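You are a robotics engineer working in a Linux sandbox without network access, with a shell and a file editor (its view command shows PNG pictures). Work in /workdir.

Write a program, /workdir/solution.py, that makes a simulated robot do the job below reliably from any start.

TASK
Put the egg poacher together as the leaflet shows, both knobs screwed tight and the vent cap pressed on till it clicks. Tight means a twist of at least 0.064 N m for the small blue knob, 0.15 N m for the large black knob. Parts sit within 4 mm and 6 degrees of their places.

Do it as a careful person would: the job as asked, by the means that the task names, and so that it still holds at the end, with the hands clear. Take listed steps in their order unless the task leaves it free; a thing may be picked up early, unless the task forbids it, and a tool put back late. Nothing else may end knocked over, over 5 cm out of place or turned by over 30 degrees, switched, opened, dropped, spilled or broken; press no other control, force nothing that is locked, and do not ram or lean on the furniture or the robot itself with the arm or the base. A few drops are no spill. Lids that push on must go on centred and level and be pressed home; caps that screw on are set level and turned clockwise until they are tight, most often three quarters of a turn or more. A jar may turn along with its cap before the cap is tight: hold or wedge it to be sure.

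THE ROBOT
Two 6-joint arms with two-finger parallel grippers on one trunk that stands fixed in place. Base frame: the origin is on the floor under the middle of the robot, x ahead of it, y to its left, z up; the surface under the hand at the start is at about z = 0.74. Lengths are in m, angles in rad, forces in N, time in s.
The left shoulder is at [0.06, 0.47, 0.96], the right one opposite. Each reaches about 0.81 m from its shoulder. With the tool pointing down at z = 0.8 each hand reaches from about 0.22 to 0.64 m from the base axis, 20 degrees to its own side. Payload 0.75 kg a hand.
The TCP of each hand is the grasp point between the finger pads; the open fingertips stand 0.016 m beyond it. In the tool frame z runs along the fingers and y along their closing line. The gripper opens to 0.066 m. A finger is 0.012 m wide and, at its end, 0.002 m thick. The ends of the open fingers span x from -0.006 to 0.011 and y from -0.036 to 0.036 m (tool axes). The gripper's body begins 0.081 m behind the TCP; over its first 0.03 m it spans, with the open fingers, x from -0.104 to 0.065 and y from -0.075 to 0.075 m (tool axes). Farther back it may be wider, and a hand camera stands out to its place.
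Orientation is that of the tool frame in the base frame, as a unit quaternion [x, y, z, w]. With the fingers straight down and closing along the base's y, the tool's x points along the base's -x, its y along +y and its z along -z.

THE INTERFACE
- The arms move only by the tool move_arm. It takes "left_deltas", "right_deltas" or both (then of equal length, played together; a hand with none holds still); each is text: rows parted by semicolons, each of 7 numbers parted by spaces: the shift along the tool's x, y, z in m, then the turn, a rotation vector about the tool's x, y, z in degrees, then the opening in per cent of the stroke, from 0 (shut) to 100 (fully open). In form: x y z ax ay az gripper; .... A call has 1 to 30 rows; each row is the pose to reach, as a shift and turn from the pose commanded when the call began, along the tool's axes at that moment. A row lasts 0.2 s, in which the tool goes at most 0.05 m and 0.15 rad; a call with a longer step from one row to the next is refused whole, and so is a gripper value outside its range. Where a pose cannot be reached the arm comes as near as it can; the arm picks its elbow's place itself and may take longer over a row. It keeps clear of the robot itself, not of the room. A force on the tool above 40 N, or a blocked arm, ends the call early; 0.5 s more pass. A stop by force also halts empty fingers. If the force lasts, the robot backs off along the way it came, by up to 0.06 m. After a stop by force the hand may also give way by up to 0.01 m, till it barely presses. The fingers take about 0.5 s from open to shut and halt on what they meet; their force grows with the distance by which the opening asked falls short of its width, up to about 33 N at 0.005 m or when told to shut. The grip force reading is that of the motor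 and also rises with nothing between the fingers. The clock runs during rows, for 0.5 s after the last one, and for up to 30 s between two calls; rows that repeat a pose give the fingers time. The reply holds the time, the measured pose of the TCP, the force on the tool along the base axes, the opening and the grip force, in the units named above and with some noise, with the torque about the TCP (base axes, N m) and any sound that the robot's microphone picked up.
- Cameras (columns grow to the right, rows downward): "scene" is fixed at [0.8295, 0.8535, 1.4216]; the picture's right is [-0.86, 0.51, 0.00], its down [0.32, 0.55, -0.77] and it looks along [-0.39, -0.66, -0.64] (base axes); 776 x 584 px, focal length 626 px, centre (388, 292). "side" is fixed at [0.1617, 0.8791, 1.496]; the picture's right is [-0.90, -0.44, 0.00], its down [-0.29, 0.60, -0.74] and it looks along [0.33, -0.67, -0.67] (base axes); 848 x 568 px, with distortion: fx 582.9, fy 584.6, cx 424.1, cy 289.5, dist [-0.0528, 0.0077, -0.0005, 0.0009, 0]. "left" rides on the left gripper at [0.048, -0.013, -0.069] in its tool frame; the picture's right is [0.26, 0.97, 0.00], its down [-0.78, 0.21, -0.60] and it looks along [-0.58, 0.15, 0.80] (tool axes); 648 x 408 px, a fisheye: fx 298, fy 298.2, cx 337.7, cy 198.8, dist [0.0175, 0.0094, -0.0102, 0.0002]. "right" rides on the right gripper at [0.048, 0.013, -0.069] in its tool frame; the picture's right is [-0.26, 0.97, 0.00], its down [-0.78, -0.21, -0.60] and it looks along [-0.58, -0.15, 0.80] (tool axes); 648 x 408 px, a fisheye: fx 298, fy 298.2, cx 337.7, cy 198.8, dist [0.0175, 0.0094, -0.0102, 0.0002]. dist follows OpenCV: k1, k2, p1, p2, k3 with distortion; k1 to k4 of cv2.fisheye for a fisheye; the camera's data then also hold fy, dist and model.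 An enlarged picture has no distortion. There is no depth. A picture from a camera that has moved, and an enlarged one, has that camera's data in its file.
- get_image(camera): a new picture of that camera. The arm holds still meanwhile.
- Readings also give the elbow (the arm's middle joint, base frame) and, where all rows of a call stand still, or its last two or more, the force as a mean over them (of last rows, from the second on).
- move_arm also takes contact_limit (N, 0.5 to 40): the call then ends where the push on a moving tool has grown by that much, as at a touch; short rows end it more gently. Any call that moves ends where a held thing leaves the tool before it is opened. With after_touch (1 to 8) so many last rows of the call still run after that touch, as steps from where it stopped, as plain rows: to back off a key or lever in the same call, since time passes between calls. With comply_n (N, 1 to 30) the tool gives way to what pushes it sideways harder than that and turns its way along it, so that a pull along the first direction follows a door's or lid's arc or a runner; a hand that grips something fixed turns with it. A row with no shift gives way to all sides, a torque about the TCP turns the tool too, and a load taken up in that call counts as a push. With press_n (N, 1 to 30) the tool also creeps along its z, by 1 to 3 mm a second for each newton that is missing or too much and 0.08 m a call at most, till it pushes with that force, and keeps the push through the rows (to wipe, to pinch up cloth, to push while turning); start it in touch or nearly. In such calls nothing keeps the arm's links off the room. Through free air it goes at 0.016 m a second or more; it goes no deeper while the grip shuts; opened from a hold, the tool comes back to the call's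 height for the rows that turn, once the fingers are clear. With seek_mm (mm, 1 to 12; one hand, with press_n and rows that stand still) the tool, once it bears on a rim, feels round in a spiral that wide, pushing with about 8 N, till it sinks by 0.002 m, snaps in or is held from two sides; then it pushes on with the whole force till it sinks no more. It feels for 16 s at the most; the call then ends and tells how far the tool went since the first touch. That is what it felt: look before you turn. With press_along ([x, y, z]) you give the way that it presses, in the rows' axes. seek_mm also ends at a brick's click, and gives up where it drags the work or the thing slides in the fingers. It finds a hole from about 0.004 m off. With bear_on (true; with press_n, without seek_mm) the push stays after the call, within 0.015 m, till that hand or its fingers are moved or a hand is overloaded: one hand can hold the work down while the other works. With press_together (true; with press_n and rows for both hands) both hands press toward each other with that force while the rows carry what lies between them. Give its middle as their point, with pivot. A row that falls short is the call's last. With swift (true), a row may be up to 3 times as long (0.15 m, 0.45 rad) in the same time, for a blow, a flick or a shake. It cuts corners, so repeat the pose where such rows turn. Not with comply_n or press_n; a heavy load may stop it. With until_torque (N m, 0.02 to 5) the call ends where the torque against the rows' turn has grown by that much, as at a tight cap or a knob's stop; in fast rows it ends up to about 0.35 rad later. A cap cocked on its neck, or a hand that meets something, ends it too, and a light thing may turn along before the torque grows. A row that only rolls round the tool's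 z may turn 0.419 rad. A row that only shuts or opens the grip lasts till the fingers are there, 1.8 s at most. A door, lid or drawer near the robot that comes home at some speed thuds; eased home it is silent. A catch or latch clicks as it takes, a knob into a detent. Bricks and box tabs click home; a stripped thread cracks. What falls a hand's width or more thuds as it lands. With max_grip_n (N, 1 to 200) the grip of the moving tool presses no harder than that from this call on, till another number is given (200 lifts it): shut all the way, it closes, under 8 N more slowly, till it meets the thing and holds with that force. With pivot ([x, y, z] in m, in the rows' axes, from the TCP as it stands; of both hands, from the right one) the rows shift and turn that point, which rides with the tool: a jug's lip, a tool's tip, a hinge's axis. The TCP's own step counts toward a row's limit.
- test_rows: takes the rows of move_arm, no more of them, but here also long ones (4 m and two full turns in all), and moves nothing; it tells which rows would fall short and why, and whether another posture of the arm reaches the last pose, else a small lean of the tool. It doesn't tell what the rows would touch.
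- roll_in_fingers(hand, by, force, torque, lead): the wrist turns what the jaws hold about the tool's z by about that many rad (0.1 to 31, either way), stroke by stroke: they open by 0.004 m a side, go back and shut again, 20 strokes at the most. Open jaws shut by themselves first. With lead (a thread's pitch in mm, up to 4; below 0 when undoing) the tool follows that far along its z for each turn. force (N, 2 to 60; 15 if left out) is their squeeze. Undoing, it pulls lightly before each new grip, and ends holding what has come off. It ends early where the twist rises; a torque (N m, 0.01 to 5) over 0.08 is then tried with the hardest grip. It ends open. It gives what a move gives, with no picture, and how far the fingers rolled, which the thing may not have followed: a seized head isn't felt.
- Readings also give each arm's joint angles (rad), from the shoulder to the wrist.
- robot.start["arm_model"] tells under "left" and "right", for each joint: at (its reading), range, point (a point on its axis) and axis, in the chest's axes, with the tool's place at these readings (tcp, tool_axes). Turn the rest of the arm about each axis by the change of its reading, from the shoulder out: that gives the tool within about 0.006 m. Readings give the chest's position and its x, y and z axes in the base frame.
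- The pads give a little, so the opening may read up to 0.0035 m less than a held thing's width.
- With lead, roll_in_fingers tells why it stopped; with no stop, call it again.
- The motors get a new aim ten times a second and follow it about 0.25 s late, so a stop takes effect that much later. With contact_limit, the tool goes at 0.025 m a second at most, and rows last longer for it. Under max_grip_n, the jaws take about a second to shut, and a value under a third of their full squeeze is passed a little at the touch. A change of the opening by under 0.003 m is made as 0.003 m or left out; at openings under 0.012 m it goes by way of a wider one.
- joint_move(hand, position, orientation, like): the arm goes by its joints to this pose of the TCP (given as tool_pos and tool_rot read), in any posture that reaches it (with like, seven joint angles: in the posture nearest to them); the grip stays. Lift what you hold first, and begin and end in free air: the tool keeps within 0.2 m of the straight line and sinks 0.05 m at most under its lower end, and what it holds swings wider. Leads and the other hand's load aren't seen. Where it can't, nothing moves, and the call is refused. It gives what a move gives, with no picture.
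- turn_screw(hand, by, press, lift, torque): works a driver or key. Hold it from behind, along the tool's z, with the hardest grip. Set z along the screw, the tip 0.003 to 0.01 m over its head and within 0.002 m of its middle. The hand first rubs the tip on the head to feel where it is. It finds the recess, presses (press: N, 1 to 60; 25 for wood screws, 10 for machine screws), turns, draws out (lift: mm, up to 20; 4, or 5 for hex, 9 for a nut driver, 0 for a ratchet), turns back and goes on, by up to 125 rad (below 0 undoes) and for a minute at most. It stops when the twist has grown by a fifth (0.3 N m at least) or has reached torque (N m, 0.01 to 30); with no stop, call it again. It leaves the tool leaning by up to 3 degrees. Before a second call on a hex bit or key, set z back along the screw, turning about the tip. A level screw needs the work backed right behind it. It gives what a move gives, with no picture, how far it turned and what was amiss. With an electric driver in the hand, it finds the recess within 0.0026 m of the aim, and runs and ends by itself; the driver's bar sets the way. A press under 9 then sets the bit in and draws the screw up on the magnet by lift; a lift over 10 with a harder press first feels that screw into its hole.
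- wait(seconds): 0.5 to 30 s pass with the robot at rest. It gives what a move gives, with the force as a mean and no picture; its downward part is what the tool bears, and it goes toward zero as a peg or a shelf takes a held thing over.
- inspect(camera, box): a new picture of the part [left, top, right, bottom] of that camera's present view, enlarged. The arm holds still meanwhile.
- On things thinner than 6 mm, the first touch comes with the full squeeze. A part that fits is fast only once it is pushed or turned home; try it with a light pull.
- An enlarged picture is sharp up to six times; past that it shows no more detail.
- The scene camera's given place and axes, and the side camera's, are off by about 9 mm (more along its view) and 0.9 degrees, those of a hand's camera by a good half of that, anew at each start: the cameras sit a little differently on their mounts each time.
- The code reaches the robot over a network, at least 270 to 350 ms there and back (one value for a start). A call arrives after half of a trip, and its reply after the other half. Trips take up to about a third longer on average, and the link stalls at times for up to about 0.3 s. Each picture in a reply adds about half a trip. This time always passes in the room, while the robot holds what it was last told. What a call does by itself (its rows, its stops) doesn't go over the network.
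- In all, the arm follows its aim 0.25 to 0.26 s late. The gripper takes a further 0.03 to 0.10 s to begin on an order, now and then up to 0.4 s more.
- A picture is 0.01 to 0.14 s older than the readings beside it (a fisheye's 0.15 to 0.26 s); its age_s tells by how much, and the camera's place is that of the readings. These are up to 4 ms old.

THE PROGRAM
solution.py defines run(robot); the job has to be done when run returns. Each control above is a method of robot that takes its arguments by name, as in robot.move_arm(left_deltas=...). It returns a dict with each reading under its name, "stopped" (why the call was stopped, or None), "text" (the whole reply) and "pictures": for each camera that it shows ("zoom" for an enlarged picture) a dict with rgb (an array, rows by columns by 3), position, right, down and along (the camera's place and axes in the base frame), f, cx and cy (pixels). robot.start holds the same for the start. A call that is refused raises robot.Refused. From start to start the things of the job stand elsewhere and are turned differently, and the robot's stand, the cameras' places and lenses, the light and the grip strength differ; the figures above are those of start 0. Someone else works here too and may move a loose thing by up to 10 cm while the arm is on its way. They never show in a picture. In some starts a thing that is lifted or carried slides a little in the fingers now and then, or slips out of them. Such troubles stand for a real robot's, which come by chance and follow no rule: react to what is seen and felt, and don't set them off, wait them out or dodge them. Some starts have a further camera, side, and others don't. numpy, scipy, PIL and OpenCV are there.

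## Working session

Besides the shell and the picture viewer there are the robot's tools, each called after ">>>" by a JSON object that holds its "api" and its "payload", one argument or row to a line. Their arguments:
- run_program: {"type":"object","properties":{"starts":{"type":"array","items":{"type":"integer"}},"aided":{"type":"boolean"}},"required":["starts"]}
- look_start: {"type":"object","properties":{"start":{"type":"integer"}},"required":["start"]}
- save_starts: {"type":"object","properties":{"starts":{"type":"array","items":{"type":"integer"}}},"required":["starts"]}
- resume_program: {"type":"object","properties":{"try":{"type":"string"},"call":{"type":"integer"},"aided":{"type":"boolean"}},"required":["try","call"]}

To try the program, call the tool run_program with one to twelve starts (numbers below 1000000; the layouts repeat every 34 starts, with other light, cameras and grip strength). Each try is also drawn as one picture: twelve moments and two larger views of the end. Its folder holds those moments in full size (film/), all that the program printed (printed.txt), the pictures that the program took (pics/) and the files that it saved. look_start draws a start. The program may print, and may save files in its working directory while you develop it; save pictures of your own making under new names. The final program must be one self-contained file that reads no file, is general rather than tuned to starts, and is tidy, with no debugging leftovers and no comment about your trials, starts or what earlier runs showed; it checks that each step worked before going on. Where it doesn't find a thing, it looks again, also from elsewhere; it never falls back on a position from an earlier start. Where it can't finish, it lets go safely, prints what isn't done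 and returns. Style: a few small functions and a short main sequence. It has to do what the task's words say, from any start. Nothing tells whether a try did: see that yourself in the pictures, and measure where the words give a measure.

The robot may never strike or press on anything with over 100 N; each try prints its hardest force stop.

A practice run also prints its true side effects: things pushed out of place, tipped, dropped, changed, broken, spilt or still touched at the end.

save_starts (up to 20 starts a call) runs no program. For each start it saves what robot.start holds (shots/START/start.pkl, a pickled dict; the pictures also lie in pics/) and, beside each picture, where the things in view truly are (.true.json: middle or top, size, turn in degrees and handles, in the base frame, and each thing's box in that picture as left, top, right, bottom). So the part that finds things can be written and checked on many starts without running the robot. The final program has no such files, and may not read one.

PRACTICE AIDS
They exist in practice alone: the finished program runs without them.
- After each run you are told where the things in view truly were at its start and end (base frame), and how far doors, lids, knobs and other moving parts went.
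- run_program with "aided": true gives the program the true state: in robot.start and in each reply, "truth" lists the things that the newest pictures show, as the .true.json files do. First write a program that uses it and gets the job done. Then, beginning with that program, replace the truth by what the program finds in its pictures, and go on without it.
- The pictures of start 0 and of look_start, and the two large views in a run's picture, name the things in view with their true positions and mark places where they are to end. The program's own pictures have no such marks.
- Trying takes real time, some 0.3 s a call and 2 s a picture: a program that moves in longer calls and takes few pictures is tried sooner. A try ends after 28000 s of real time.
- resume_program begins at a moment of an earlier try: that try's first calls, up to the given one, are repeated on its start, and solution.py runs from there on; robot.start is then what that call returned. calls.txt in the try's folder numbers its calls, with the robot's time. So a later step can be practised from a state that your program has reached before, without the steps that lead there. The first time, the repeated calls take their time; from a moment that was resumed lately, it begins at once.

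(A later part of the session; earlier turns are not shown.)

```bash
cd /workdir; cat src/a_head.py src/b_vision.py
```

```text
"""Assemble the egg poacher as its leaflet shows.

The pan is drawn to where both hands can work upright. Every part is found and
steered by the hand cameras, which calibrate the arms on the large round parts.
Lengths are in m, except in the part tables, which are in mm.
"""
from dataclasses import dataclass

import cv2
import numpy as np
from scipy.ndimage import gaussian_filter1d, maximum_filter1d
from scipy.spatial.transform import Rotation

MM, DEG = 0.001, np.pi / 180
TABLE = 0.74
AREA = np.array([[0.17, -0.85], [0.83, 0.85]])
UP = np.array([0.0, 0.0, 1.0])
DOWN = np.diag([-1.0, 1.0, -1.0])
STROKE = 0.066

METAL, RIM, BOSS, PALE = (1.6, 0, -1.0), (1.6, 0, -1.6), (2, -2, 0), (0.1, 0.3, 0.7)
DARK, BLACK = (-0.33, -0.33, -0.33), (0.6, -0.3, -1.2)
YELLOW, RED, BLUE = (0.6, 0.2, -0.8), (0.9, -0.5, -0.4), (-1.3, 0, 1.3)


@dataclass(frozen=True, eq=False)
class Part:
    """A round part: rings of (radius, height), a colour contrast that marks it, and details.

    Holes and discs are (x, y, radius, low, high, colour); lobes make an outline rough.
    """
    name: str
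    rings: tuple
    colour: tuple
    height: float
    count: int = 1
    holes: tuple = ()
    discs: tuple = ()
    period: float = 0
    rough: float = 0

    @property
    def radius(self):
        return max(r for r, _ in self.rings) * MM

    @property
    def waist(self):
        return np.mean([z for r, z in self.rings if r * MM == self.radius]) * MM


CUP_HOLES = tuple((56 * np.cos(a), 56 * np.sin(a), 32, 0, 2.5, METAL) for a in np.arange(45, 360, 90) * DEG)
LID_BOSSES = ((0, 0, 7, 54, 54, BOSS), (56, 0, 10, 48.5, 48.5, BOSS))
PAN = Part("pan", ((104, 62),), METAL, 62, period=360 * DEG)
CARRIER = Part("carrier", ((98, 1), (98, 2.5)), METAL, 22.5, holes=CUP_HOLES, period=90 * DEG)
LID = Part("lid", ((104, 10.5),), RIM, 62, discs=LID_BOSSES, period=360 * DEG)
CUP = Part("cup", ((17, 0), (25, 8), (35, 26), (35, 29)), YELLOW, 49, count=4,
           holes=((0, 0, 28.4, 29, 29, PALE),), period=360 * DEG)
COLLAR = Part("collar", ((25, 0), (25, 7.3), (24.3, 8)), BLACK, 8)
BLUE_KNOB = Part("blue knob", ((8.5, 0), (11.6, 7), (11.6, 18.7), (9.8, 21)), BLUE, 21, rough=0.7)
BLACK_KNOB = Part("black knob", ((11, 0), (17.1, 14), (17.1, 26.5), (14.9, 29)), BLACK, 29, rough=0.8)
CAP = Part("vent cap", ((9, 0), (9, 15), (6.8, 16.8)), RED, 17)
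VENT = Part("vent", ((10, 48.5),), BOSS, 56.5)
LARGE = (PAN, CARRIER, LID)
SMALL = (CUP, COLLAR, BLUE_KNOB, BLACK_KNOB, CAP)


class Failure(Exception):
    """A step that could not be done."""


# ---------------------------------------------------------------- geometry

def rot(vector):
    return cv2.Rodrigues(np.asarray(vector, float))[0]


def rotvec(matrix):
    return Rotation.from_matrix(matrix).as_rotvec()


def frame(position, axes=np.eye(3)):
    pose = np.eye(4)
    pose[:3, :3], pose[:3, 3] = axes, position
    return pose


def upright(xy, z, yaw=0.0):
    return frame([xy[0], xy[1], z], rot(yaw * UP))


def lifted(pose, height):
    return frame(pose[:3, 3] + height * UP, pose[:3, :3])


def backed(pose, distance):
    return pose @ frame(-distance * UP)


def inverse(pose):
    return frame(-pose[:3, :3].T @ pose[:3, 3], pose[:3, :3].T)


def apply(pose, points):
    return points @ pose[:3, :3].T + pose[:3, 3]


def nudged(pose, twist):
    return frame(pose[:3, 3] + twist[:3], rot(twist[3:]) @ pose[:3, :3])


def twist_between(pose, goal):
    return np.r_[goal[:3, 3] - pose[:3, 3], rotvec(goal[:3, :3] @ pose[:3, :3].T)]


def shift_matrix(lever):
    """Maps a twist to the same motion about a point that lies `lever` away."""
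    matrix = np.eye(6)
    matrix[:3, 3:] = np.cross(lever, np.eye(3))
    return matrix


def heading(angle):
    return np.stack([np.cos(angle), np.sin(angle), 0 * angle], -1)


def bearing(vector):
    return np.arctan2(vector[1], vector[0])


def wrap(angle, period=2 * np.pi):
    return (angle + period / 2) % period - period / 2


def norm(vector):
    return np.linalg.norm(vector, axis=-1)


# ---------------------------------------------------------------- vision

YAWS = np.arange(0, 360, 3) * DEG


class View:
    """A hand-camera picture with its colours scaled so that the table is white."""

    def __init__(self, picture, white):
        self.lens = picture
        self.rgb = cv2.GaussianBlur(picture["rgb"].astype(np.float32), (0, 0), 0.8) / white
        self.free = (cv2.blur(picture["rgb"], (5, 5)).max(2) > 8).astype(np.uint8)
        self.free = cv2.erode(self.free, np.ones((7, 7)), borderValue=0)
        self.camera = np.eye(4)
        self.spread = np.zeros((6, 6))

    def pixels(self, points):
        lens, ray = self.lens, apply(inverse(self.camera), points)
        off_axis = np.hypot(ray[..., 0], ray[..., 1]) + 1e-12
        angle = np.minimum(np.arctan2(off_axis, ray[..., 2]), 1.5)
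        scale = angle * np.polyval([*lens["dist"][::-1], 1], angle ** 2) / off_axis
        return ray[..., :2] * scale[..., None] * [lens["f"], lens["fy"]] + [lens["cx"] - 0.5, lens["cy"] - 0.5]

    def sample(self, pixels, image=None):
        image = self.rgb if image is None else image
        return cv2.remap(image, pixels.astype(np.float32), None, cv2.INTER_LINEAR)

    def colours(self, points):
        """The colours at a table of points, and which of them show."""
        pixels = self.pixels(points)
        return self.sample(pixels), self.sample(pixels, self.free)

    def hide_part(self, part, pose):
        around = heading(np.arange(0, 360, 15) * DEG)
        rings = (*part.rings, (part.rings[-1][0], part.height))
        self.hide(apply(pose, np.vstack([r * around + z * UP for r, z in rings]) * MM))

    def hide(self, points, margin=5):
        """Ignore the part of the picture that the hull of these points covers."""
        hull = cv2.convexHull(self.pixels(points).round().astype(np.int32))
        cv2.fillConvexPoly(self.free, hull, 0)
        cv2.polylines(self.free, [hull], True, 0, 2 * margin)


def circle_edges(rings, colour, eye, count, centre=(0, 0), hole=False):
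    """Points, tangents and colours of the silhouette of stacked rings; the part lies to their left."""
    rings, centre = np.array(rings) * MM, np.r_[centre, 0] * MM
    out = heading(np.linspace(0, 2 * np.pi, count, endpoint=False))
    scale = eye[2] / (eye[2] - rings[:, 1])
    support = (rings[:, 0] + (out @ (centre - eye))[:, None]) * scale
    ring = rings[support.argmin(1) if hole else support.argmax(1)]
    points = centre + out * ring[:, :1] + UP * ring[:, 1:]
    return points, np.cross(UP, out) * (-1 if hole else 1), np.tile(colour, (count, 1))


def outline(part, view, pose, rings=True, details=True):
    """A part's edges as this view sees them, in the part's frame."""
    eye = apply(inverse(pose), view.camera[:3, 3])
    colour = DARK if part.colour is BLACK and pose[2, 3] > TABLE + 0.04 else part.colour
    edges = [circle_edges(part.rings, colour, eye, 120 if part in LARGE else 48)] * rings
    for x, y, r, low, high, colour in (part.holes + part.discs) * details:
        edges.append(circle_edges(((r, low), (r, high)), colour, eye, 28, (x, y), bool(part.holes)))
    return [np.vstack(column) for column in zip(*edges)]


def edge_profiles(view, edges, pose, reach, grain=1.0):
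    """Contrast across each edge point at offsets up to `reach` grains of so many px, and the offsets' Jacobian."""
    points, tangents = apply(pose, edges[0]), edges[1] @ pose[:3, :3].T
    at = view.pixels(points)
    along = view.pixels(points + 1e-5 * tangents) - at
    along /= norm(along)[:, None] + 1e-12
    normal = along[:, ::-1] * [-1, 1]
    slope = np.stack([((view.pixels(points + 1e-5 * axis) - at) * normal).sum(1) for axis in np.eye(3)], 1) / 1e-5
    jacobian = np.hstack([slope, np.cross(points - pose[:3, 3], slope)]) / grain
    line = at[:, None] + grain * np.arange(-reach - 1.5, reach + 1.6, 0.5)[:, None] * normal[:, None]
    rgb = np.mean([view.sample(line + grain * side * along[:, None]) for side in (-1.5, 0, 1.5)], 0)
    contrast = ((rgb[:, :-6] - rgb[:, 6:]) * edges[2][:, None]).sum(2)
    free = view.sample(line, view.free)[:, 3:-3] > 0
    return contrast * free, jacobian, free[:, 2 * reach]


def search_twist(contrast, jacobian, start, spread, rng):
    """The twist within the prior that puts the most edge points on a contrast."""
    reach = contrast.shape[1] // 2
    evidence = np.clip(contrast / 0.2, 0, 1)
    weight, rows = np.linalg.inv(spread), np.arange(len(jacobian))
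    scatter = np.linalg.inv(weight + jacobian.T @ jacobian / len(rows) * (4 / reach) ** 2)
    best = np.zeros(6)
    for blur in reach * np.array([0.2, 0.14, 0.1, 0.07, 0.05, 0.03, 0.02]):
        table = gaussian_filter1d(maximum_filter1d(evidence, int(blur) + 1), blur / 2 + 0.5)
        table[:, [0, -1]] = 0
        trials = best + rng.standard_normal((600, 6)) @ np.linalg.cholesky(scatter).T
        column = np.clip(np.rint(2 * trials @ jacobian.T) + reach, 0, 2 * reach).astype(int)
        score = table[rows, column].sum(1) - ((trials + start) @ weight * (trials + start)).sum(1) / 2
        elite = trials[np.argsort(score)[-20:]]
        best, scatter = elite[-8:].mean(0), np.cov(elite.T) + 0.15 * scatter
    return best


@dataclass
class Fit:
    """Where a part was seen, how surely, and the share of its outline that showed and matched."""
    pose: np.ndarray
    spread: np.ndarray
    shown: float
    match: float
    distance: float

    @property
    def xy(self):
        return self.pose[:2, 3]

    @property
    def yaw(self):
        return bearing(self.pose[:, 0])

    @property
    def quality(self):
        return self.match ** 2 * self.shown * 0.25 / max(self.distance, 0.25)


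def fit_edges(view, model, guess, spread, reach, rough=0.0):
    """Fit model(pose) -> edges, which are true within `rough`, to the picture from a guess with this covariance."""
    pose, rng = guess, np.random.default_rng(0)
    grain = max(1, rough * view.lens["f"] / norm(guess[:3, 3] - view.camera[:3, 3]))
    reach = max(4, int(reach / grain))
    while reach > 3:
        contrast, jacobian, _ = edge_profiles(view, model(pose), pose, reach, grain)
        pose = nudged(pose, search_twist(contrast, jacobian, twist_between(guess, pose), spread, rng))
        reach //= 3
    weight, offsets = np.linalg.inv(spread), np.arange(-3, 3.1, 0.5)
    for softness in (1.5, 1.0, 0.7, 0.6):
        contrast, jacobian, shown = edge_profiles(view, model(pose), pose, 3, grain)
        peak = contrast[:, 1:-1].argmax(1) + 1
        before, top, after = (contrast[np.arange(len(peak)), peak + k] for k in (-1, 0, 1))
        miss = offsets[peak] + (after - before) / (4 * (2 * top - before - after) + 1e-9)
        found = (top > 0.05) & (top >= after) & (top >= before) & (before * after > 0)
        miss = np.where(found, miss, 0)
        trust = found * np.clip(top / 0.15, 0, 1) / (1 + (miss / softness) ** 2) ** 2
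        normal = jacobian.T * trust @ jacobian + weight
        pull = jacobian.T @ (trust * miss) - weight @ twist_between(guess, pose)
        pose = nudged(pose, np.linalg.solve(normal, pull))
    match = (trust * shown).sum() / (shown.sum() + 1e-9)
    return Fit(pose, np.linalg.inv(normal), shown.mean(), match, norm(pose[:3, 3] - view.camera[:3, 3]))


def fit_part(view, part, guess, slack, details=True):
    """Fit a part that stands level within about `slack` of the guess."""
    shift = shift_matrix(guess[:3, 3] - view.camera[:3, 3])
    spread = shift @ view.spread @ shift.T + np.diag([slack, slack, MM, 0.004, 0.004, 0.1]) ** 2
    blur = 2.5 * np.sqrt(slack ** 2 + spread[2, 2] / 2) * view.lens["f"] / norm(guess[:3, 3] - view.camera[:3, 3])
    return fit_edges(view, lambda pose: outline(part, view, pose, True, details), guess, spread, min(blur, 30), part.rough * MM)


def likeness(part, rgb):
    """How much each colour looks like the part (0 to 1)."""
    red, green, blue = np.moveaxis(np.log(rgb + 0.03), -1, 0)
    warmth, tint, light = red - blue, green - (red + blue) / 2, rgb.mean(-1)
    metal = ((warmth + 0.02) / 0.08, (0.02 - tint) / 0.015)
    black = ((0.85 - light) / 0.3 + np.maximum(warmth, 0) / 0.2, (0.8 - abs(warmth)) / 0.3)
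    tests = {
        PAN: metal, CARRIER: metal, COLLAR: black, BLACK_KNOB: black,
        CUP: ((green - blue) / 0.5, (warmth - 0.3) / 0.5),
        CAP: ((red - green - 0.1) / 0.5, -tint / 0.15),
        BLUE_KNOB: ((-warmth - 0.2) / 0.25, (light - 0.15) / 0.1),
        LID: (tint / 0.02, (0.4 - abs(warmth)) / 0.1)}
    return np.clip(np.minimum(*tests[part]), 0, 1)


def candidates(view, part, box, height):
    """Places in the box that a ring of the part's contrast surrounds."""
    cell = min(part.radius / 4, 4 * MM)
    span = int(1.5 * part.radius / cell)
    axes = [np.arange(low - span * cell, high + (span + 1) * cell, cell) for low, high in box.T]
    grid = np.stack(np.broadcast_arrays(*np.ix_(*axes), height + part.waist), -1)
    pixels = view.pixels(grid)
    level = view.rgb @ np.float32(METAL) * 4 if part in LARGE else likeness(part, view.rgb)
    slope = np.array(np.gradient(cv2.GaussianBlur(view.sample(pixels, level), (0, 0), 0.8)))
    slope *= cv2.erode(view.sample(pixels, view.free), np.ones((3, 3))) / (np.hypot(*slope) + 0.12)
    offset = np.mgrid[-span:span + 1, -span:span + 1] * cell
    ring = np.exp(-((np.hypot(*offset) - part.radius) / (1.4 * cell)) ** 2)
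    score = sum(cv2.filter2D(slope[k], -1, -offset[k] / part.radius * ring / ring.sum()) for k in (0, 1))
    score, grid = score[span:-span, span:-span], grid[span:-span, span:-span]
    peaks = (score == cv2.dilate(score, np.ones((span, span)))) & (score > 0.12) & (norm(grid - view.camera[:3, 3]) < 0.6)
    return grid[peaks][np.argsort(-score[peaks])][:part.count + 2, :2]


def filling(view, part, pose):
    """How well the colours inside the outline suit the part."""
    shares = (0.2, 0.93) if part is CARRIER else (0.5, 0.7)
    points = np.multiply.outer(shares, heading(np.arange(0, 360, 15) * DEG)) * part.radius + UP * part.waist
    rgb, free = view.colours(apply(pose, points))
    return (likeness(part, rgb) * free).sum() / (free.sum() + 1)


def spun(points):
    """The points at each of the trial yaws."""
    return np.array([points @ rot(-yaw * UP) for yaw in YAWS])


def detail_votes(view, part, origin):
    """For each yaw, how well the part's holes or discs lie on contrasts."""
    points, tangents, colours = outline(part, view, frame(origin), rings=False)
    edges = np.vstack(spun(points)), np.vstack(spun(tangents)), np.tile(colours, (len(YAWS), 1))
    contrast, _, shown = edge_profiles(view, edges, frame(origin), 2)
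    evidence = np.where(shown, np.clip(contrast.max(1) / 0.2, 0, 1) - 0.3, 0).reshape(len(YAWS), -1)
    return (evidence - np.median(evidence, 0)).mean(1) * 2


def handle_votes(view, origin):
    """For each yaw, how much the picture shows a grey bar, less blue than its sides, where the pan's handle would be."""
    axis = origin + spun(np.array([[x, 0, 40] for x in range(130, 240, 8)]) * MM)
    across = np.cross(heading(YAWS)[:, None], view.camera[:3, 3] - axis)
    across /= norm(across)[..., None]
    rgb, free = map(np.array, zip(*(view.colours(axis + offset * MM * across) for offset in (-5, 5, -19, 19))))
    blueness = np.log(rgb + 0.05) @ [-0.9, 0.3, 0.7]
    ridge = np.clip((blueness[2:] - blueness[:2]).min(0) / 0.08, -0.5, 1) - 0.25
    return (np.where(likeness(CUP, rgb[:2]).max(0) < 0.2, ridge, -0.5) * free.min(0)).mean(1)


def tab_votes(view, origin):
    """For each yaw, how well the picture suits a cup's tab there: steps at its sides, yellow beyond the flange."""
    eye = view.camera[:3, 3] - origin

    def on_flange(spots):
        local = spun(np.array(spots) * MM)
        return eye + (local - eye) * (eye[2] - 29 * MM) / (eye[2] - local[..., 2:])

    profile = [(31.5, z) for z in range(30, 47, 4)] + [(30.5, 48), (32.5, 48)]
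    sides = on_flange([[x, y, z] for y in (-9, 9) for x, z in profile])
    turn = max(norm(eye) / 6.3, 0.048) * UP
    (one, one_free), (other, other_free) = (view.colours(origin + sides @ rot(side * turn)) for side in (-1, 1))
    steps = np.clip(norm(one - other) / (0.075 * norm(one + other) + 0.02), 0, 1) - 0.25
    face = on_flange([[31.5, y, z] for y in np.arange(-7.5, 8, 2.5) for z in (39, 44, 48)])
    rgb, free = view.colours(origin + face)
    yellow = (norm(face[..., :2]) > 36.5 * MM) * (likeness(CUP, rgb) - 0.5)
    return (steps * one_free * other_free).mean(1) + (yellow * free).mean(1)


def yaw_votes(view, part, origin):
    if part in (CARRIER, LID):
        return detail_votes(view, part, origin)
    return tab_votes(view, origin) if part is CUP else handle_votes(view, origin)


def elected(votes):
    """The yaw that the votes point to."""
    smooth = gaussian_filter1d(votes, 1.5, mode="wrap")
    near = abs(wrap(YAWS - YAWS[smooth.argmax()])) < 20 * DEG
    floor = 0.6 * smooth.max() + 0.4 * smooth[near].min()
    return bearing(near * np.maximum(smooth - floor, 0) @ heading(YAWS))


def find(view, part, box=AREA, height=TABLE, bare=True):
    """Well-matching fits of the part standing inside the box, best first. A bare part shows its own colour."""
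    fits = []
    for xy in candidates(view, part, box, height):
        if bare and filling(view, part, upright(xy, height)) < 0.3:
            continue
        fit = fit_part(view, part, upright(xy, height), 8 * MM if part in LARGE else 4 * MM, part in SMALL)
        if part in (CARRIER, LID):
            yaw = elected(detail_votes(view, part, fit.pose[:3, 3]))
            fit = fit_part(view, part, upright(fit.xy, height, yaw), 3 * MM)
        fresh = all(norm(fit.xy - other.xy) > part.radius for other in fits)
        if fresh and fit.match > 0.25 and fit.shown > 0.45 and (not bare or filling(view, part, fit.pose) > 0.35):
            fits.append(fit)
    return sorted(fits, key=lambda fit: -fit.match)


def find_large(view):
    """The pan, carrier and lid as far as this view shows them clearly."""
    found = {}
    fits = [(part, fit) for part in LARGE for fit in find(view, part)[:1] if fit.match > 0.4]
    for part, fit in sorted(fits, key=lambda pair: -pair[1].match):
        if all(norm(fit.xy - other.xy) > 0.16 for other in found.values()):
            found[part] = fit
    return found


def bare_table(view, points):
    """Which of these points show the table's own colour."""
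    rgb, free = view.colours(points)
    red, green, blue = np.moveaxis(np.log(rgb + 0.03), -1, 0)
    return (abs(red - blue + 0.04) < 0.15) & (abs(green - (red + blue) / 2) < 0.04) & (green > -0.7) & (free > 0)


def finger_corners(opening, side, length):
    """A finger's cross-section at this distance behind its tip, in the tool frame."""
    tip = np.array([[-1.4, 0, 15.8], [8.4, 0, 15.8], [8.4, 1.9, 15.8], [-1.4, 1.9, 15.8]]) * MM
    taper = np.array([[-0.35, 0.093, -1], [0.2, 0.093, -1], [0.203, 0.425, -1], [-0.2, 0.425, -1]])
    return (tip + length * taper + [0, opening / 2, 0]) * [1, side, 1]


def finger_edges(opening):
    """The fingers' silhouette as the hand camera sees it."""
    points, tangents = [], []
    for side in (-1, 1):
        tip, root = finger_corners(opening, side, 0), finger_corners(opening, side, 0.03)
        for start, end, count in ((root[0], tip[0], 14), (tip[0], tip[1], 8), (tip[2], root[2], 14)):
            points.append(np.linspace(start, end, count + 4)[2:-2])
            tangents.append(np.tile(side * (start - end) / norm(end - start), (count, 1)))
    return np.vstack(points), np.vstack(tangents), np.tile(DARK, (len(np.vstack(points)), 1))
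```

```bash
cd /workdir; cat src/c_arm.py src/d_bench.py
```

```text
# ---------------------------------------------------------------- arms

JOINTS = [0, 1, 3, 4, 5, 6]
ROLL = 2.85
STIFFNESS = np.array([250, 250, 250, 100, 145, 25])
HOLD = np.array([0, -15, -4, 0, 0, 0]) * 1e-3  # the command's lead over the joints at the start and after a stop
ERROR_SIZE = np.array([15, 25, 35, 50, 50, 40, 0.7, 0.3, 0.5, 6, 6, 6, 2, 2, 3]) * 1e-3


class Arm:
    """One arm with its hand camera.

    `error` holds what the readings don't tell: six joint offsets, the camera's
    offset on its mount and a shift of the base. Poses are true poses throughout.
    """

    def __init__(self, robot, name):
        self.robot, self.name, start = robot, name, robot.start
        model, picture = start["arm_model"][name], start["pictures"][name]
        self.zero, self.limits = np.array(model["at"])[JOINTS], np.array(model["range"])[JOINTS]
        self.pivots = np.array(model["point"])[JOINTS] + start["chest position"]
        self.axes = np.array(model["axis"])[JOINTS]
        self.axes /= norm(self.axes)[:, None]
        self.shoulder = self.pivots[1]
        self.rest = frame(np.add(model["tcp"], start["chest position"]), rot(rotvec(np.transpose(model["tool_axes"]))))
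        self.stated_mount = self.mount = inverse(self.rest) @ camera_pose(picture)
        self.q, self.command, self.sag = self.zero.copy(), self.zero + HOLD, np.zeros(6)
        self.reading, self.asked, self.heard = start, STROKE, ""
        self.load, self.held = None, np.eye(4)
        self.clockwise = np.eye(6)[5] * np.sign(self.axes[5] @ self.rest[:3, 2])
        self.white = table_colour(picture["rgb"])
        self.error, self.sightings, self.landmarks, self.mount_match = np.zeros(15), [], {}, 0
        at_tool = np.c_[self.chain(self.q)[1][:3], np.zeros((3, 9))] / (6 * MM)
        self.prior = np.diag(ERROR_SIZE ** -2.0) + at_tool.T @ at_tool
        self.error_spread = np.linalg.inv(self.prior)
        self.calibrate_mount(picture)

    def read(self, key):
        return np.array(self.reading[f"{self.name}_{key}"])

    # -- kinematics

    def chain(self, q):
        """The tool pose and its Jacobian at these joint angles."""
        motion, axes, pivots = np.eye(4), [], []
        for axis, pivot, angle in zip(self.axes, self.pivots, q - self.zero):
            axes.append(motion[:3, :3] @ axis)
            pivots.append(apply(motion, pivot))
            turn = rot(axis * angle)
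            motion = motion @ frame(pivot - turn @ pivot, turn)
        pose = motion @ self.rest
        return pose, np.hstack([np.cross(axes, pose[:3, 3] - pivots), axes]).T

    def true_chain(self, q):
        pose, jacobian = self.chain(q + self.error[:6])
        pose[:3, 3] += self.error[12:]
        return pose, jacobian

    @property
    def tool(self):
        return self.true_chain(self.q)[0]

    def reach(self, q):
        return norm(self.chain(q)[0][:2, 3] - self.shoulder[:2])

    def play(self, q):
        """How far each joint's command can go to and fro before friction lets the joint follow."""
        return np.array([4, 82 * self.reach(q), 16, 5, 8, 8]) * 1e-3

    def holding(self, q):
        """The command that bears the arm's weight at these joint angles, in the middle of the play."""
        return q + np.array([0, -40 * self.reach(q), -8, 0, 0, 0]) * 1e-3 + self.sag

    def solve(self, goal, q=None, spare=0.2):
        """Joint angles for a tool pose, or None where it is out of reach with so much bend to spare."""
        if norm(backed(goal, 0.2)[:3, 3] - self.shoulder) > 0.62:
            return None
        if q is None:
            swing = -bearing(goal[:3, 3] - self.shoulder)
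            q = np.array([swing, 0.7, 1.3, 0, 1.1, wrap(swing + bearing(-goal[:3, 0]))])
        for _ in range(20):
            pose, jacobian = self.true_chain(q)
            miss = twist_between(pose, goal)
            if abs(miss).max() < 1e-5:
                q = np.r_[q[:5], np.clip(wrap(q[5]), -3, 3)]
                inside = (q > self.limits[:, 0] + 0.03) & (q < self.limits[:, 1] - 0.03)
                return q if inside.all() and q[2] > 0.1 + spare and q[4] > 0.05 + spare / 2 else None
            step = np.linalg.solve(jacobian.T @ jacobian + 1e-7 * np.eye(6), jacobian.T @ miss)
            q = q + step * min(1, 0.4 / abs(step).max())
        return None

    def solve_all(self, goals):
        """Joint angles for all these poses, or None unless there is room for corrections at each."""
        joints = []
        for goal in goals:
            joints.append(self.solve(goal))
            if joints[-1] is None or abs(joints[-1][5]) > ROLL:
                return None
        return np.array(joints)

    def must_solve(self, goal, q=None):
        q = self.solve(goal, q, spare=0)
        if q is None:
            raise Failure(f"a pose is out of the {self.name} arm's reach")
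        return q

    def leaning(self, point, yaw, lean):
        """The tool pose at a point: camera looking toward `yaw`, fingers leaning away from the shoulder."""
        across = np.cross(heading(bearing(point - self.shoulder)), UP)
        return frame(point, rot(across * lean) @ rot(yaw * UP) @ DOWN)

    def reaching(self, point, yaw):
        """The most upright reachable pose at a point."""
        for lean in np.arange(0, 55, 3) * DEG:
            pose = self.leaning(point, yaw, lean)
            if self.solve(pose) is not None:
                return pose
        raise Failure(f"a place is out of the {self.name} arm's reach")

    # -- motion

    def send(self, commands, opening=None, **options):
        """Play joint commands as rows and take in the reply."""
        self.asked = self.asked if opening is None else opening
        origin = inverse(self.chain(self.command)[0])
        poses = [origin @ self.chain(command)[0] for command in commands]
        rows = [np.r_[pose[:3, 3], rotvec(pose[:3, :3]) / DEG, 100 * self.asked / STROKE] for pose in poses]
        steps = np.array([twist_between(a, b) for a, b in zip([np.eye(4)] + poses, poses)])
        if norm(steps[:, :3]).max() > 0.048 or norm(steps[:, 3:]).max() > 0.145:
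            options["swift"] = True
        options[f"{self.name}_deltas"] = ";".join(" ".join(f"{value:.5f}" for value in row) for row in rows)
        try:
            reply = self.robot.move_arm(**options)
        except self.robot.Refused as refusal:
            raise Failure(f"a move was refused ({refusal})") from refusal
        self.command = commands[-1].copy()
        self.take_in(reply)

    def take_in(self, reply):
        self.reading, self.heard = reply, self.heard + reply.get("heard", "")
        q = self.read("joint angles")[JOINTS]
        pose, jacobian = self.chain(q)
        gain = np.linalg.solve(jacobian[:3] @ jacobian[:3].T + 0.03 * np.eye(3), jacobian[:3]).T
        self.q = q + gain @ (self.read("tool_pos") - pose[:3, 3])
        if reply["stopped"] or "out of reach" in reply["text"]:
            self.command = self.q + HOLD

    def follow(self, path, opening=None, learn=0.03):
        """Run a joint path, leading each joint by its play; correct the sag by up to `learn` from the result."""
        for first in range(0, len(path), 30):
            rows = path[first:first + 30]
            half, before, commands = self.play(rows[-1]) / 2, self.q, []
            lead = np.clip(self.command - self.holding(self.q), -half, half)
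            for previous, q in zip([self.q] + rows, rows):
                lead = np.where(abs(q - previous) > 3e-4, np.sign(q - previous) * half, lead)
                commands.append(self.holding(q) + lead)
            self.send(commands, opening)
            if self.reading["stopped"]:
                raise Failure(f"the {self.name} arm was stopped: {self.reading['stopped']}")
            lag = self.command - self.holding(self.q)
            sliding = (abs(self.q - before) > 2e-3) & (abs(lead) >= half)
            self.sag = self.sag + np.clip(lag - np.where(sliding, lead, np.clip(lag, -half, half)), -learn, learn)

    def move(self, *goals, opening=None, speed=1.0):
        """Go through these tool poses in straight lines, more gently with a load."""
        shift, turn = np.multiply((0.032, 0.09) if self.load else (0.045, 0.25), speed)
        path = [self.q]
        for goal in goals:
            start, end = path[-1], self.must_solve(goal)
            origin, jacobian = self.true_chain(start)
            swing = max(abs(end - start).max(), norm(jacobian[3:] @ (end - start)))
            size = max(norm(goal[:3, 3] - origin[:3, 3]) / shift, swing / turn)
            for t in np.linspace(0, 1, int(size + 2.5) + 1)[1:]:
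                share = t * t * (2.5 - 1.5 * t) if size > 2 else t * (2 - t)
                q = start + share * (end - start)
                on_line = frame(origin[:3, 3] + share * (goal[:3, 3] - origin[:3, 3]), self.true_chain(q)[0][:3, :3])
                exact = self.solve(on_line, q)
                path.append(q if exact is None else exact)
        self.follow(path[1:], opening)

    def raised(self, pose, height):
        """The pose lifted to this height, and drawn in toward the shoulder if need be."""
        pose = lifted(pose, max(0, height - pose[2, 3]))
        inward = -heading(bearing(pose[:3, 3] - self.shoulder))
        for distance in np.cumsum(np.arange(30)) * MM:
            drawn = frame(pose[:3, 3] + distance * inward, pose[:3, :3])
            if self.solve(drawn) is not None:
                return drawn
        return pose

    def travel(self, goal, height=TABLE + 0.17, opening=None):
        """Go to a pose by way of a safe height."""
        far = norm(goal[:2, 3] - self.tool[:2, 3]) > 0.01
        ends = [self.raised(pose, height) for pose in (self.tool, goal) if far and pose[2, 3] < height - 0.01]
        self.move(*ends, goal, opening=opening)

    def trim(self, goal, learn=0.005):
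        """A short, exact move that leaves elbow and forearm still where they are nearly right."""
        q = self.must_solve(goal, self.q)
        still = [j for j in (2, 3) if abs(q[j] - self.q[j]) < 0.016]
        q[still] = self.q[still]
        pose, jacobian = self.true_chain(q)
        q[[0, 1, 4, 5]] += np.linalg.solve(jacobian[[0, 1, 2, 5]][:, [0, 1, 4, 5]], twist_between(pose, goal)[[0, 1, 2, 5]])
        self.follow([self.q + share * (q - self.q) for share in (0.6, 0.9, 1, 1)], learn=learn)

    def settle(self, goal, tolerance=MM):
        """Trim until the tool is there. If it doesn't get there, what holds it back is not taken for sag."""
        sag = self.sag
        for _ in range(4):
            miss = twist_between(self.tool, goal)
            if norm(miss[:3] * [1, 1, 0.5]) < tolerance and norm(miss[3:]) < 1.5 * DEG:
                return
            (self.trim if norm(miss[:3]) < 0.04 and norm(miss[3:]) < 8 * DEG else self.move)(goal)
        self.sag = (sag + self.sag) / 2

    def grip(self, opening):
        self.send([self.command], opening)
        return float(self.read("opening"))

    def glide(self, change, rows, **options):
        """Change the joint command evenly; True if it ran without a stop."""
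        self.send([self.command + change * share for share in np.linspace(0, 1, rows + 1)[1:]], **options)
        return not self.reading["stopped"]

    def roll(self, angle, **options):
        """Turn the hand clockwise by this angle, or as far as it goes; True if it ran without a stop."""
        now = self.q @ self.clockwise
        return self.glide(self.clockwise * (np.clip(now + angle, -ROLL, ROLL) - now), 30, **options)

    def bear(self, newtons):
        """Make the soft arm press straight down with about this force; with none, its joints rest where they are."""
        push = self.true_chain(self.q)[1][2] * -newtons / STIFFNESS
        push[1] += np.sign(push[1]) * self.play(self.q)[1] / 2
        self.glide(self.holding(self.q) + push - self.command, 2 + int(newtons / 5))

    def stir(self, middle, width):
        """Feel round in a widening spiral about this shift, by waist and wrist alone, and end in its middle."""
        spiral = heading(np.linspace(0, 7 * np.pi, 30))[:, :2] * np.r_[0, np.linspace(0.4, 1, 27), 0.3, 0][:, None] * width
        changes = np.zeros((30, 6))
        changes[:, [0, 4]] = np.linalg.solve(self.true_chain(self.q)[1][:2, [0, 4]], (middle + spiral).T).T
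        self.send(self.command + changes + np.sign(np.diff(changes, axis=0, prepend=0)) * self.play(self.q) / 2)

    # -- camera and calibration

    def camera(self, q):
        """The true camera pose and its Jacobian with respect to `error`."""
        tool, jacobian = self.true_chain(q)
        pose = tool @ nudged(np.eye(4), self.error[6:12]) @ self.mount
        at_tool = np.hstack([jacobian, np.kron(np.eye(2), tool[:3, :3]), np.eye(6, 3)])
        return pose, shift_matrix(pose[:3, 3] - tool[:3, 3]) @ at_tool

    def look(self):
        picture = self.robot.get_image(camera=self.name)["pictures"][self.name]
        if self.mount_match < 0.7 and not self.load:
            self.calibrate_mount(picture)
        return self.view_of(picture)

    def view_of(self, picture):
        pose, jacobian = self.chain(self.q)
        self.q = self.q + np.linalg.solve(jacobian, twist_between(pose, camera_pose(picture) @ inverse(self.stated_mount)))
        view = View(picture, self.white)
        view.q, view.opening = self.q, float(self.read("opening"))
        self.place_view(view)
        for side in (-1, 1):
            corners = [finger_corners(view.opening, side, length) for length in (*np.arange(0, 0.09, 0.01), 0.11)]
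            view.hide(apply(self.tool, np.vstack(corners)), 3)
        return view

    def place_view(self, view):
        view.camera, jacobian = self.camera(view.q)
        view.spread = jacobian @ self.error_spread @ jacobian.T + np.diag([MM] * 3 + [0.004] * 3) ** 2

    def calibrate_mount(self, picture):
        """Find the camera's true place on the hand from the fingers' silhouette."""
        guess = inverse(self.stated_mount)
        shift = shift_matrix(guess[:3, 3])
        spread = shift @ np.diag([3.5 * MM, 3.5 * MM, 7 * MM, 0.008, 0.008, 0.008]) ** 2 @ shift.T
        edges = finger_edges(float(self.read("opening")))
        fit = fit_edges(View(picture, self.white), lambda _: edges, guess, spread, 45)
        if fit.match > self.mount_match:
            self.mount, self.mount_match = inverse(fit.pose), fit.match

    def note(self, view, fit, landmark, height):
        """Keep the sighting of a level part at a known height."""
        spread = fit.spread[:5, :5] * 4 + np.diag([1.2 * MM, 1.2 * MM, 0.8 * MM, 0.004, 0.004]) ** 2
        self.sightings.append((view.q, inverse(view.camera) @ fit.pose, np.linalg.inv(spread), landmark, height))

    def calibrate(self):
        """Estimate `error` anew from all the sightings."""
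        places = {}
        for _ in range(6):
            terms = []
            for q, seen, weight, mark, z in self.sightings:
                camera, jacobian = self.camera(q)
                pose = camera @ seen
                miss = np.r_[pose[:3, 3] - [*places.setdefault(mark, pose[:2, 3]), z], np.cross(UP, pose[:3, 2])[:2]]
                terms.append((mark, miss, (shift_matrix(pose[:3, 3] - camera[:3, 3]) @ jacobian)[:5], weight))
            marks = list(places)
            normal = np.eye(15 + 2 * len(marks))
            normal[:15, :15] = self.prior
            pull = np.r_[-self.prior @ self.error, np.zeros(2 * len(marks))]
            for mark, miss, jacobian, weight in terms:
                full = np.c_[jacobian, -np.kron([other == mark for other in marks], np.eye(5, 2))]
                weight = weight / (1 + miss @ weight @ miss / 15)
                normal += full.T @ weight @ full
                pull -= full.T @ weight @ miss
            step = np.linalg.solve(normal, pull)
            self.error = self.error + step[:15]
            places = {mark: places[mark] + shift for mark, shift in zip(marks, step[15:].reshape(-1, 2))}
        self.error_spread, self.landmarks = np.linalg.inv(normal)[:15, :15], places


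def camera_pose(picture):
    return frame(picture["position"], rot(rotvec(np.transpose([picture[key] for key in ("right", "down", "along")]))))


def table_colour(rgb):
    colours = cv2.blur(rgb, (5, 5))[::4, ::4].reshape(-1, 3).astype(np.float32) + 1
    warmth = np.log(colours[:, 0] / colours[:, 2])
    bluish = (warmth < np.percentile(warmth, 25)) & (colours[:, 1] > 60)
    near = abs(warmth - np.median(warmth[bluish]) - 0.02) < 0.07
    return np.median(colours[near & (colours[:, 1] > 60)], 0)


# ---------------------------------------------------------------- the things on the table

SURVEY = ((0.33, 0.36, 0), (0.28, 0.10, 0), (0.44, 0.15, -20), (0.50, 0.30, -70),
          (0.54, 0.30, 20), (0.45, 0.35, 90), (0.52, 0.50, 20))
PARKING = (0.33, 0.45, 0)


@dataclass(eq=False)
class Thing:
    """A part as last seen. `moves` counts its moves, for it is a landmark only while it stays put."""
    part: Part
    pose: np.ndarray
    level: float = TABLE
    votes: np.ndarray = 0.0
    moves: int = 0
    fitted: bool = False

    @property
    def xy(self):
        return self.pose[:2, 3]

    @property
    def yaw(self):
        return bearing(self.pose[:, 0])

    @property
    def top(self):
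        return self.level + self.part.height * MM

    @property
    def aloft(self):
        return self.level > TABLE + 0.01

    @property
    def landmark(self):
        return self.part.name, self.moves

    @property
    def footprint(self):
        """Upright cylinders (x, y, radius, top) that enclose it."""
        handle = [[*apply(self.pose, np.array([r * MM, 0, 0]))[:2], 0.016, self.top] for r in range(115, 240, 15)]
        return np.array([[*self.xy, self.part.radius, self.top]] + handle * (self.part is PAN))

    def moved_to(self, xy, level, yaw):
        """Expect it at a new place, and turned about like this."""
        self.pose, self.level, self.moves = upright(xy, level, yaw), level, self.moves + 1
        self.votes = 0.02 * np.cos(YAWS - yaw) ** 15 - 0.25 * (abs(wrap(YAWS - yaw)) > 30 * DEG)

    def vote(self, view):
        """Let a view have its say on which way the thing is turned."""
        if self.part.period:
            nearness = min(1, 0.25 / norm(self.pose[:3, 3] - view.camera[:3, 3]))
            self.votes = self.votes + yaw_votes(view, self.part, self.pose[:3, 3]) * nearness ** 2
            if self.votes.max() > 0.06:
                self.pose = upright(self.xy, self.pose[2, 3], elected(self.votes))

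    def update(self, view, fit):
        self.pose = upright(fit.xy, fit.pose[2, 3], self.yaw)
        self.vote(view)
        if self.part is CARRIER and abs(wrap(fit.yaw - self.yaw, CARRIER.period)) < 3 * DEG:
            self.pose = upright(fit.xy, fit.pose[2, 3], fit.yaw)


def gap(cylinders, others):
    """The least free distance between two sets of footprints."""
    return (norm(cylinders[:, None, :2] - others[:, :2]) - cylinders[:, 2:3] - others[:, 2]).min()


def swept(cylinders, shift):
    """The footprints that these pass through on a straight shift."""
    return np.vstack([cylinders + np.r_[share * shift, 0, 0] for share in np.linspace(0, 1, 21)])


class Bench:
    """Both arms and all the parts. `busy` is the arm over the table, `witness` the one that last saw the pan."""

    def __init__(self, robot):
        self.left, self.right = self.arms = Arm(robot, "left"), Arm(robot, "right")
        self.things, self.busy, self.witness = [], None, None
        self.places, self.room, self.reserved = np.zeros((0, 2)), np.zeros(0), np.zeros((0, 4))

    def __getitem__(self, part):
        return next(thing for thing in self.things if thing.part is part)

    @property
    def stack(self):
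        return [thing for thing in self.things if thing.fitted]

    def footprints(self, *spared):
        return np.vstack([thing.footprint for thing in self.things if thing not in spared])

    def use(self, arm):
        """Park the other arm, so that this one has the table to itself."""
        if self.busy not in (None, arm):
            self.busy.travel(overlook(self.busy, *PARKING), opening=STROKE)
        self.busy = arm
        return arm


def overlook(arm, x, y, yaw):
    side = np.sign(arm.shoulder[1])
    return frame([x, side * y, TABLE + 0.26], rot(side * yaw * DEG * UP) @ rot([0, 10 * DEG, 0]) @ DOWN)


def sweep(bench, arm, turn):
    """Pictures of this arm's half of the table."""
    views = []
    for x, y, yaw in SURVEY:
        bench.use(arm).travel(overlook(arm, x, y, yaw + turn), opening=STROKE)
        views.append(arm.look())
    return views


def calibrate_on(arm, views):
    for _ in range(2):
        arm.sightings = []
        for view in views:
            for part, fit in find_large(view).items():
                arm.note(view, fit, (part.name, 0), TABLE)
        arm.calibrate()
        for view in views:
            arm.place_view(view)


def identify(views, parts, known=()):
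    """Things for these parts, at the places that most views agree on and that nothing else claims."""
    claims, things = [], []
    for part in set(parts):
        seen = [(view, fit) for view in views for fit in find(view, part)]
        for _, first in seen:
            near = [(view, fit) for view, fit in seen if norm(fit.xy - first.xy) < 0.025]
            claims.append((sum(fit.quality for _, fit in near), part, near))
    for _, part, near in sorted(claims, key=lambda claim: -claim[0]):
        thing = Thing(part, np.eye(4))
        for view, fit in sorted(near, key=lambda pair: pair[1].quality):
            thing.update(view, fit)
        wanted = sum(other.part is part for other in things) < parts.count(part)
        if wanted and all(gap(thing.footprint[:1], other.footprint) > -0.02 for other in (*known, *things)):
            things.append(thing)
    return things


def map_table(views, things):
    """Places on the table and how far each lies from its edge or from anything unknown."""
    grid = np.stack(np.broadcast_arrays(*np.ix_(*(np.arange(*span, 0.01) for span in AREA.T)), TABLE), -1)
    table = sum(bare_table(view, grid) for view in views) > 0
    for x, y, radius, _ in np.vstack([thing.footprint for thing in things]):
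        table |= norm(grid[..., :2] - [x, y]) < radius + 0.02
    table = cv2.morphologyEx(np.pad(table.astype(np.uint8), 3), cv2.MORPH_CLOSE, np.ones((3, 3)))
    room = cv2.distanceTransform(table, cv2.DIST_L2, 5)[3:-3, 3:-3] * 0.01
    return grid[..., :2].reshape(-1, 2), room.ravel()


def survey(bench):
    """Calibrate both arms and find every part, looking from new stations until none is missing."""
    parts = [part for part in LARGE + SMALL for _ in range(part.count)]
    views = {arm: [] for arm in bench.arms}
    for turn in (0, 30, -30):
        for arm in bench.arms:
            views[arm] += sweep(bench, arm, turn)
            calibrate_on(arm, views[arm])
        bench.things = identify(sum(views.values(), []), parts)
        if len(bench.things) == len(parts):
            bench.places, bench.room = map_table(sum(views.values(), []), bench.things)
            return
    raise Failure("not all the parts are in sight")


def sight(bench, arm, thing, view, slack):
    """Update a thing from a view in which it stands within `slack` of where it was; False if it doesn't show."""
    part = thing.part
    if slack < 0.01:
        fits = [fit_part(view, part, upright(thing.xy, thing.level, thing.yaw), slack)]
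        fits = [fit for fit in fits if fit.match > 0.2 and fit.shown > 0.15]
    else:
        alike = [other.xy for other in bench.things if norm(other.xy - thing.xy) > 0.02
                 and (other.part.colour is part.colour or {part, other.part} <= set(LARGE))]
        box = thing.xy + np.array([[-slack], [slack]])
        fits = find(view, part, box, thing.level, bare=not (thing.fitted or thing.aloft))
        fits = [fit for fit in fits if all(norm(fit.xy - xy) > max(part.radius, 0.025) for xy in alike)]
    if not fits:
        return False
    fit = max(fits, key=lambda fit: fit.match - norm(fit.xy - thing.xy))
    if norm(fit.xy - thing.xy) > 0.02:
        thing.moved_to(fit.xy, thing.level, thing.yaw)
    if part in LARGE and fit.match > 0.4 and not (part is LID and thing.aloft):
        seen = inverse(view.camera) @ fit.pose
        arm.note(view, fit, thing.landmark, thing.level)
        arm.calibrate()
        arm.place_view(view)
        fit.pose = view.camera @ seen
    thing.update(view, fit)
    return True


def must_see(bench, arm, thing, view, slack):
    yaw = thing.yaw
    seen = sight(bench, arm, thing, view, slack)
    if not seen or (thing.part in (PAN, CUP) and abs(wrap(thing.yaw - yaw)) > 25 * DEG):
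        raise Failure(f"the {thing.part.name} is not as it was")


def shift_stack(bench, shift, spared=None):
    for thing in bench.stack:
        if thing is not spared:
            thing.pose = frame(thing.pose[:3, 3] + np.r_[shift, 0], thing.pose[:3, :3])


def sight_stack(bench, arm, view, slack):
    """Update all that is fitted from the topmost of pan, lid and collar; False if that doesn't show."""
    mark = next(bench[part] for part in (COLLAR, LID, PAN) if bench[part].fitted)
    for thing in bench.stack:
        if thing.part in SMALL and thing.top > mark.top:
            view.hide_part(thing.part, thing.pose)
    before, lid = mark.xy, bench[LID]
    if not sight(bench, arm, mark, view, slack):
        return False
    shift_stack(bench, mark.xy - before, spared=mark)
    if mark.part is COLLAR:
        lid.pose = upright(mark.xy, mark.pose[2, 3] - mark.level + lid.level, lid.yaw)
    bench.witness = arm
    return True


def inspect_stack(bench, arm, turn=0):
    """Find the pan anew from above, looking along its handle or swung round by `turn` degrees."""
    pan = bench[PAN]
    yaw = pan.yaw + turn * DEG
    point = np.r_[pan.xy, TABLE + 0.23] - 0.05 * heading(yaw)
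    bench.use(arm).travel(arm.raised(arm.reaching(point, yaw), 0), TABLE + 0.21, STROKE)
    view = arm.look()
    if not (sight_stack(bench, arm, view, 6 * MM) or sight_stack(bench, arm, view, 0.13)):
        raise Failure("the pan is not where it was")
    if bench[LID].fitted:
        pan.vote(view)
    return view


def look_at(bench, arm, thing, turn):
    """A view of a thing from above, with the camera swung round it by `turn` degrees."""
    yaw = bearing(thing.pose[:3, 3] - arm.shoulder) + turn * DEG
    point = np.r_[thing.xy, thing.level + (0.17 if thing.part in LARGE else 0.13)] - 0.02 * heading(yaw)
    bench.use(arm).travel(arm.raised(arm.leaning(point, yaw, 0), 0), max(point[2], TABLE + 0.17), STROKE)
    return arm.look()


def search(bench, thing):
    """Find a loose thing anew: from three sides near where it was, then all over the table."""
    arm = min(bench.arms, key=lambda arm: norm(thing.xy - arm.shoulder[:2]))
    if sum(sight(bench, arm, thing, look_at(bench, arm, thing, turn), 0.13) for turn in (0, 70, -70)):
        return
    views = [view for arm in bench.arms for view in sweep(bench, arm, 15)]
    found = identify(views, [thing.part], [other for other in bench.things if other is not thing])
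    if not found:
        raise Failure(f"the {thing.part.name} is nowhere in sight")
    thing.moved_to(found[0].xy, TABLE, found[0].yaw)
```

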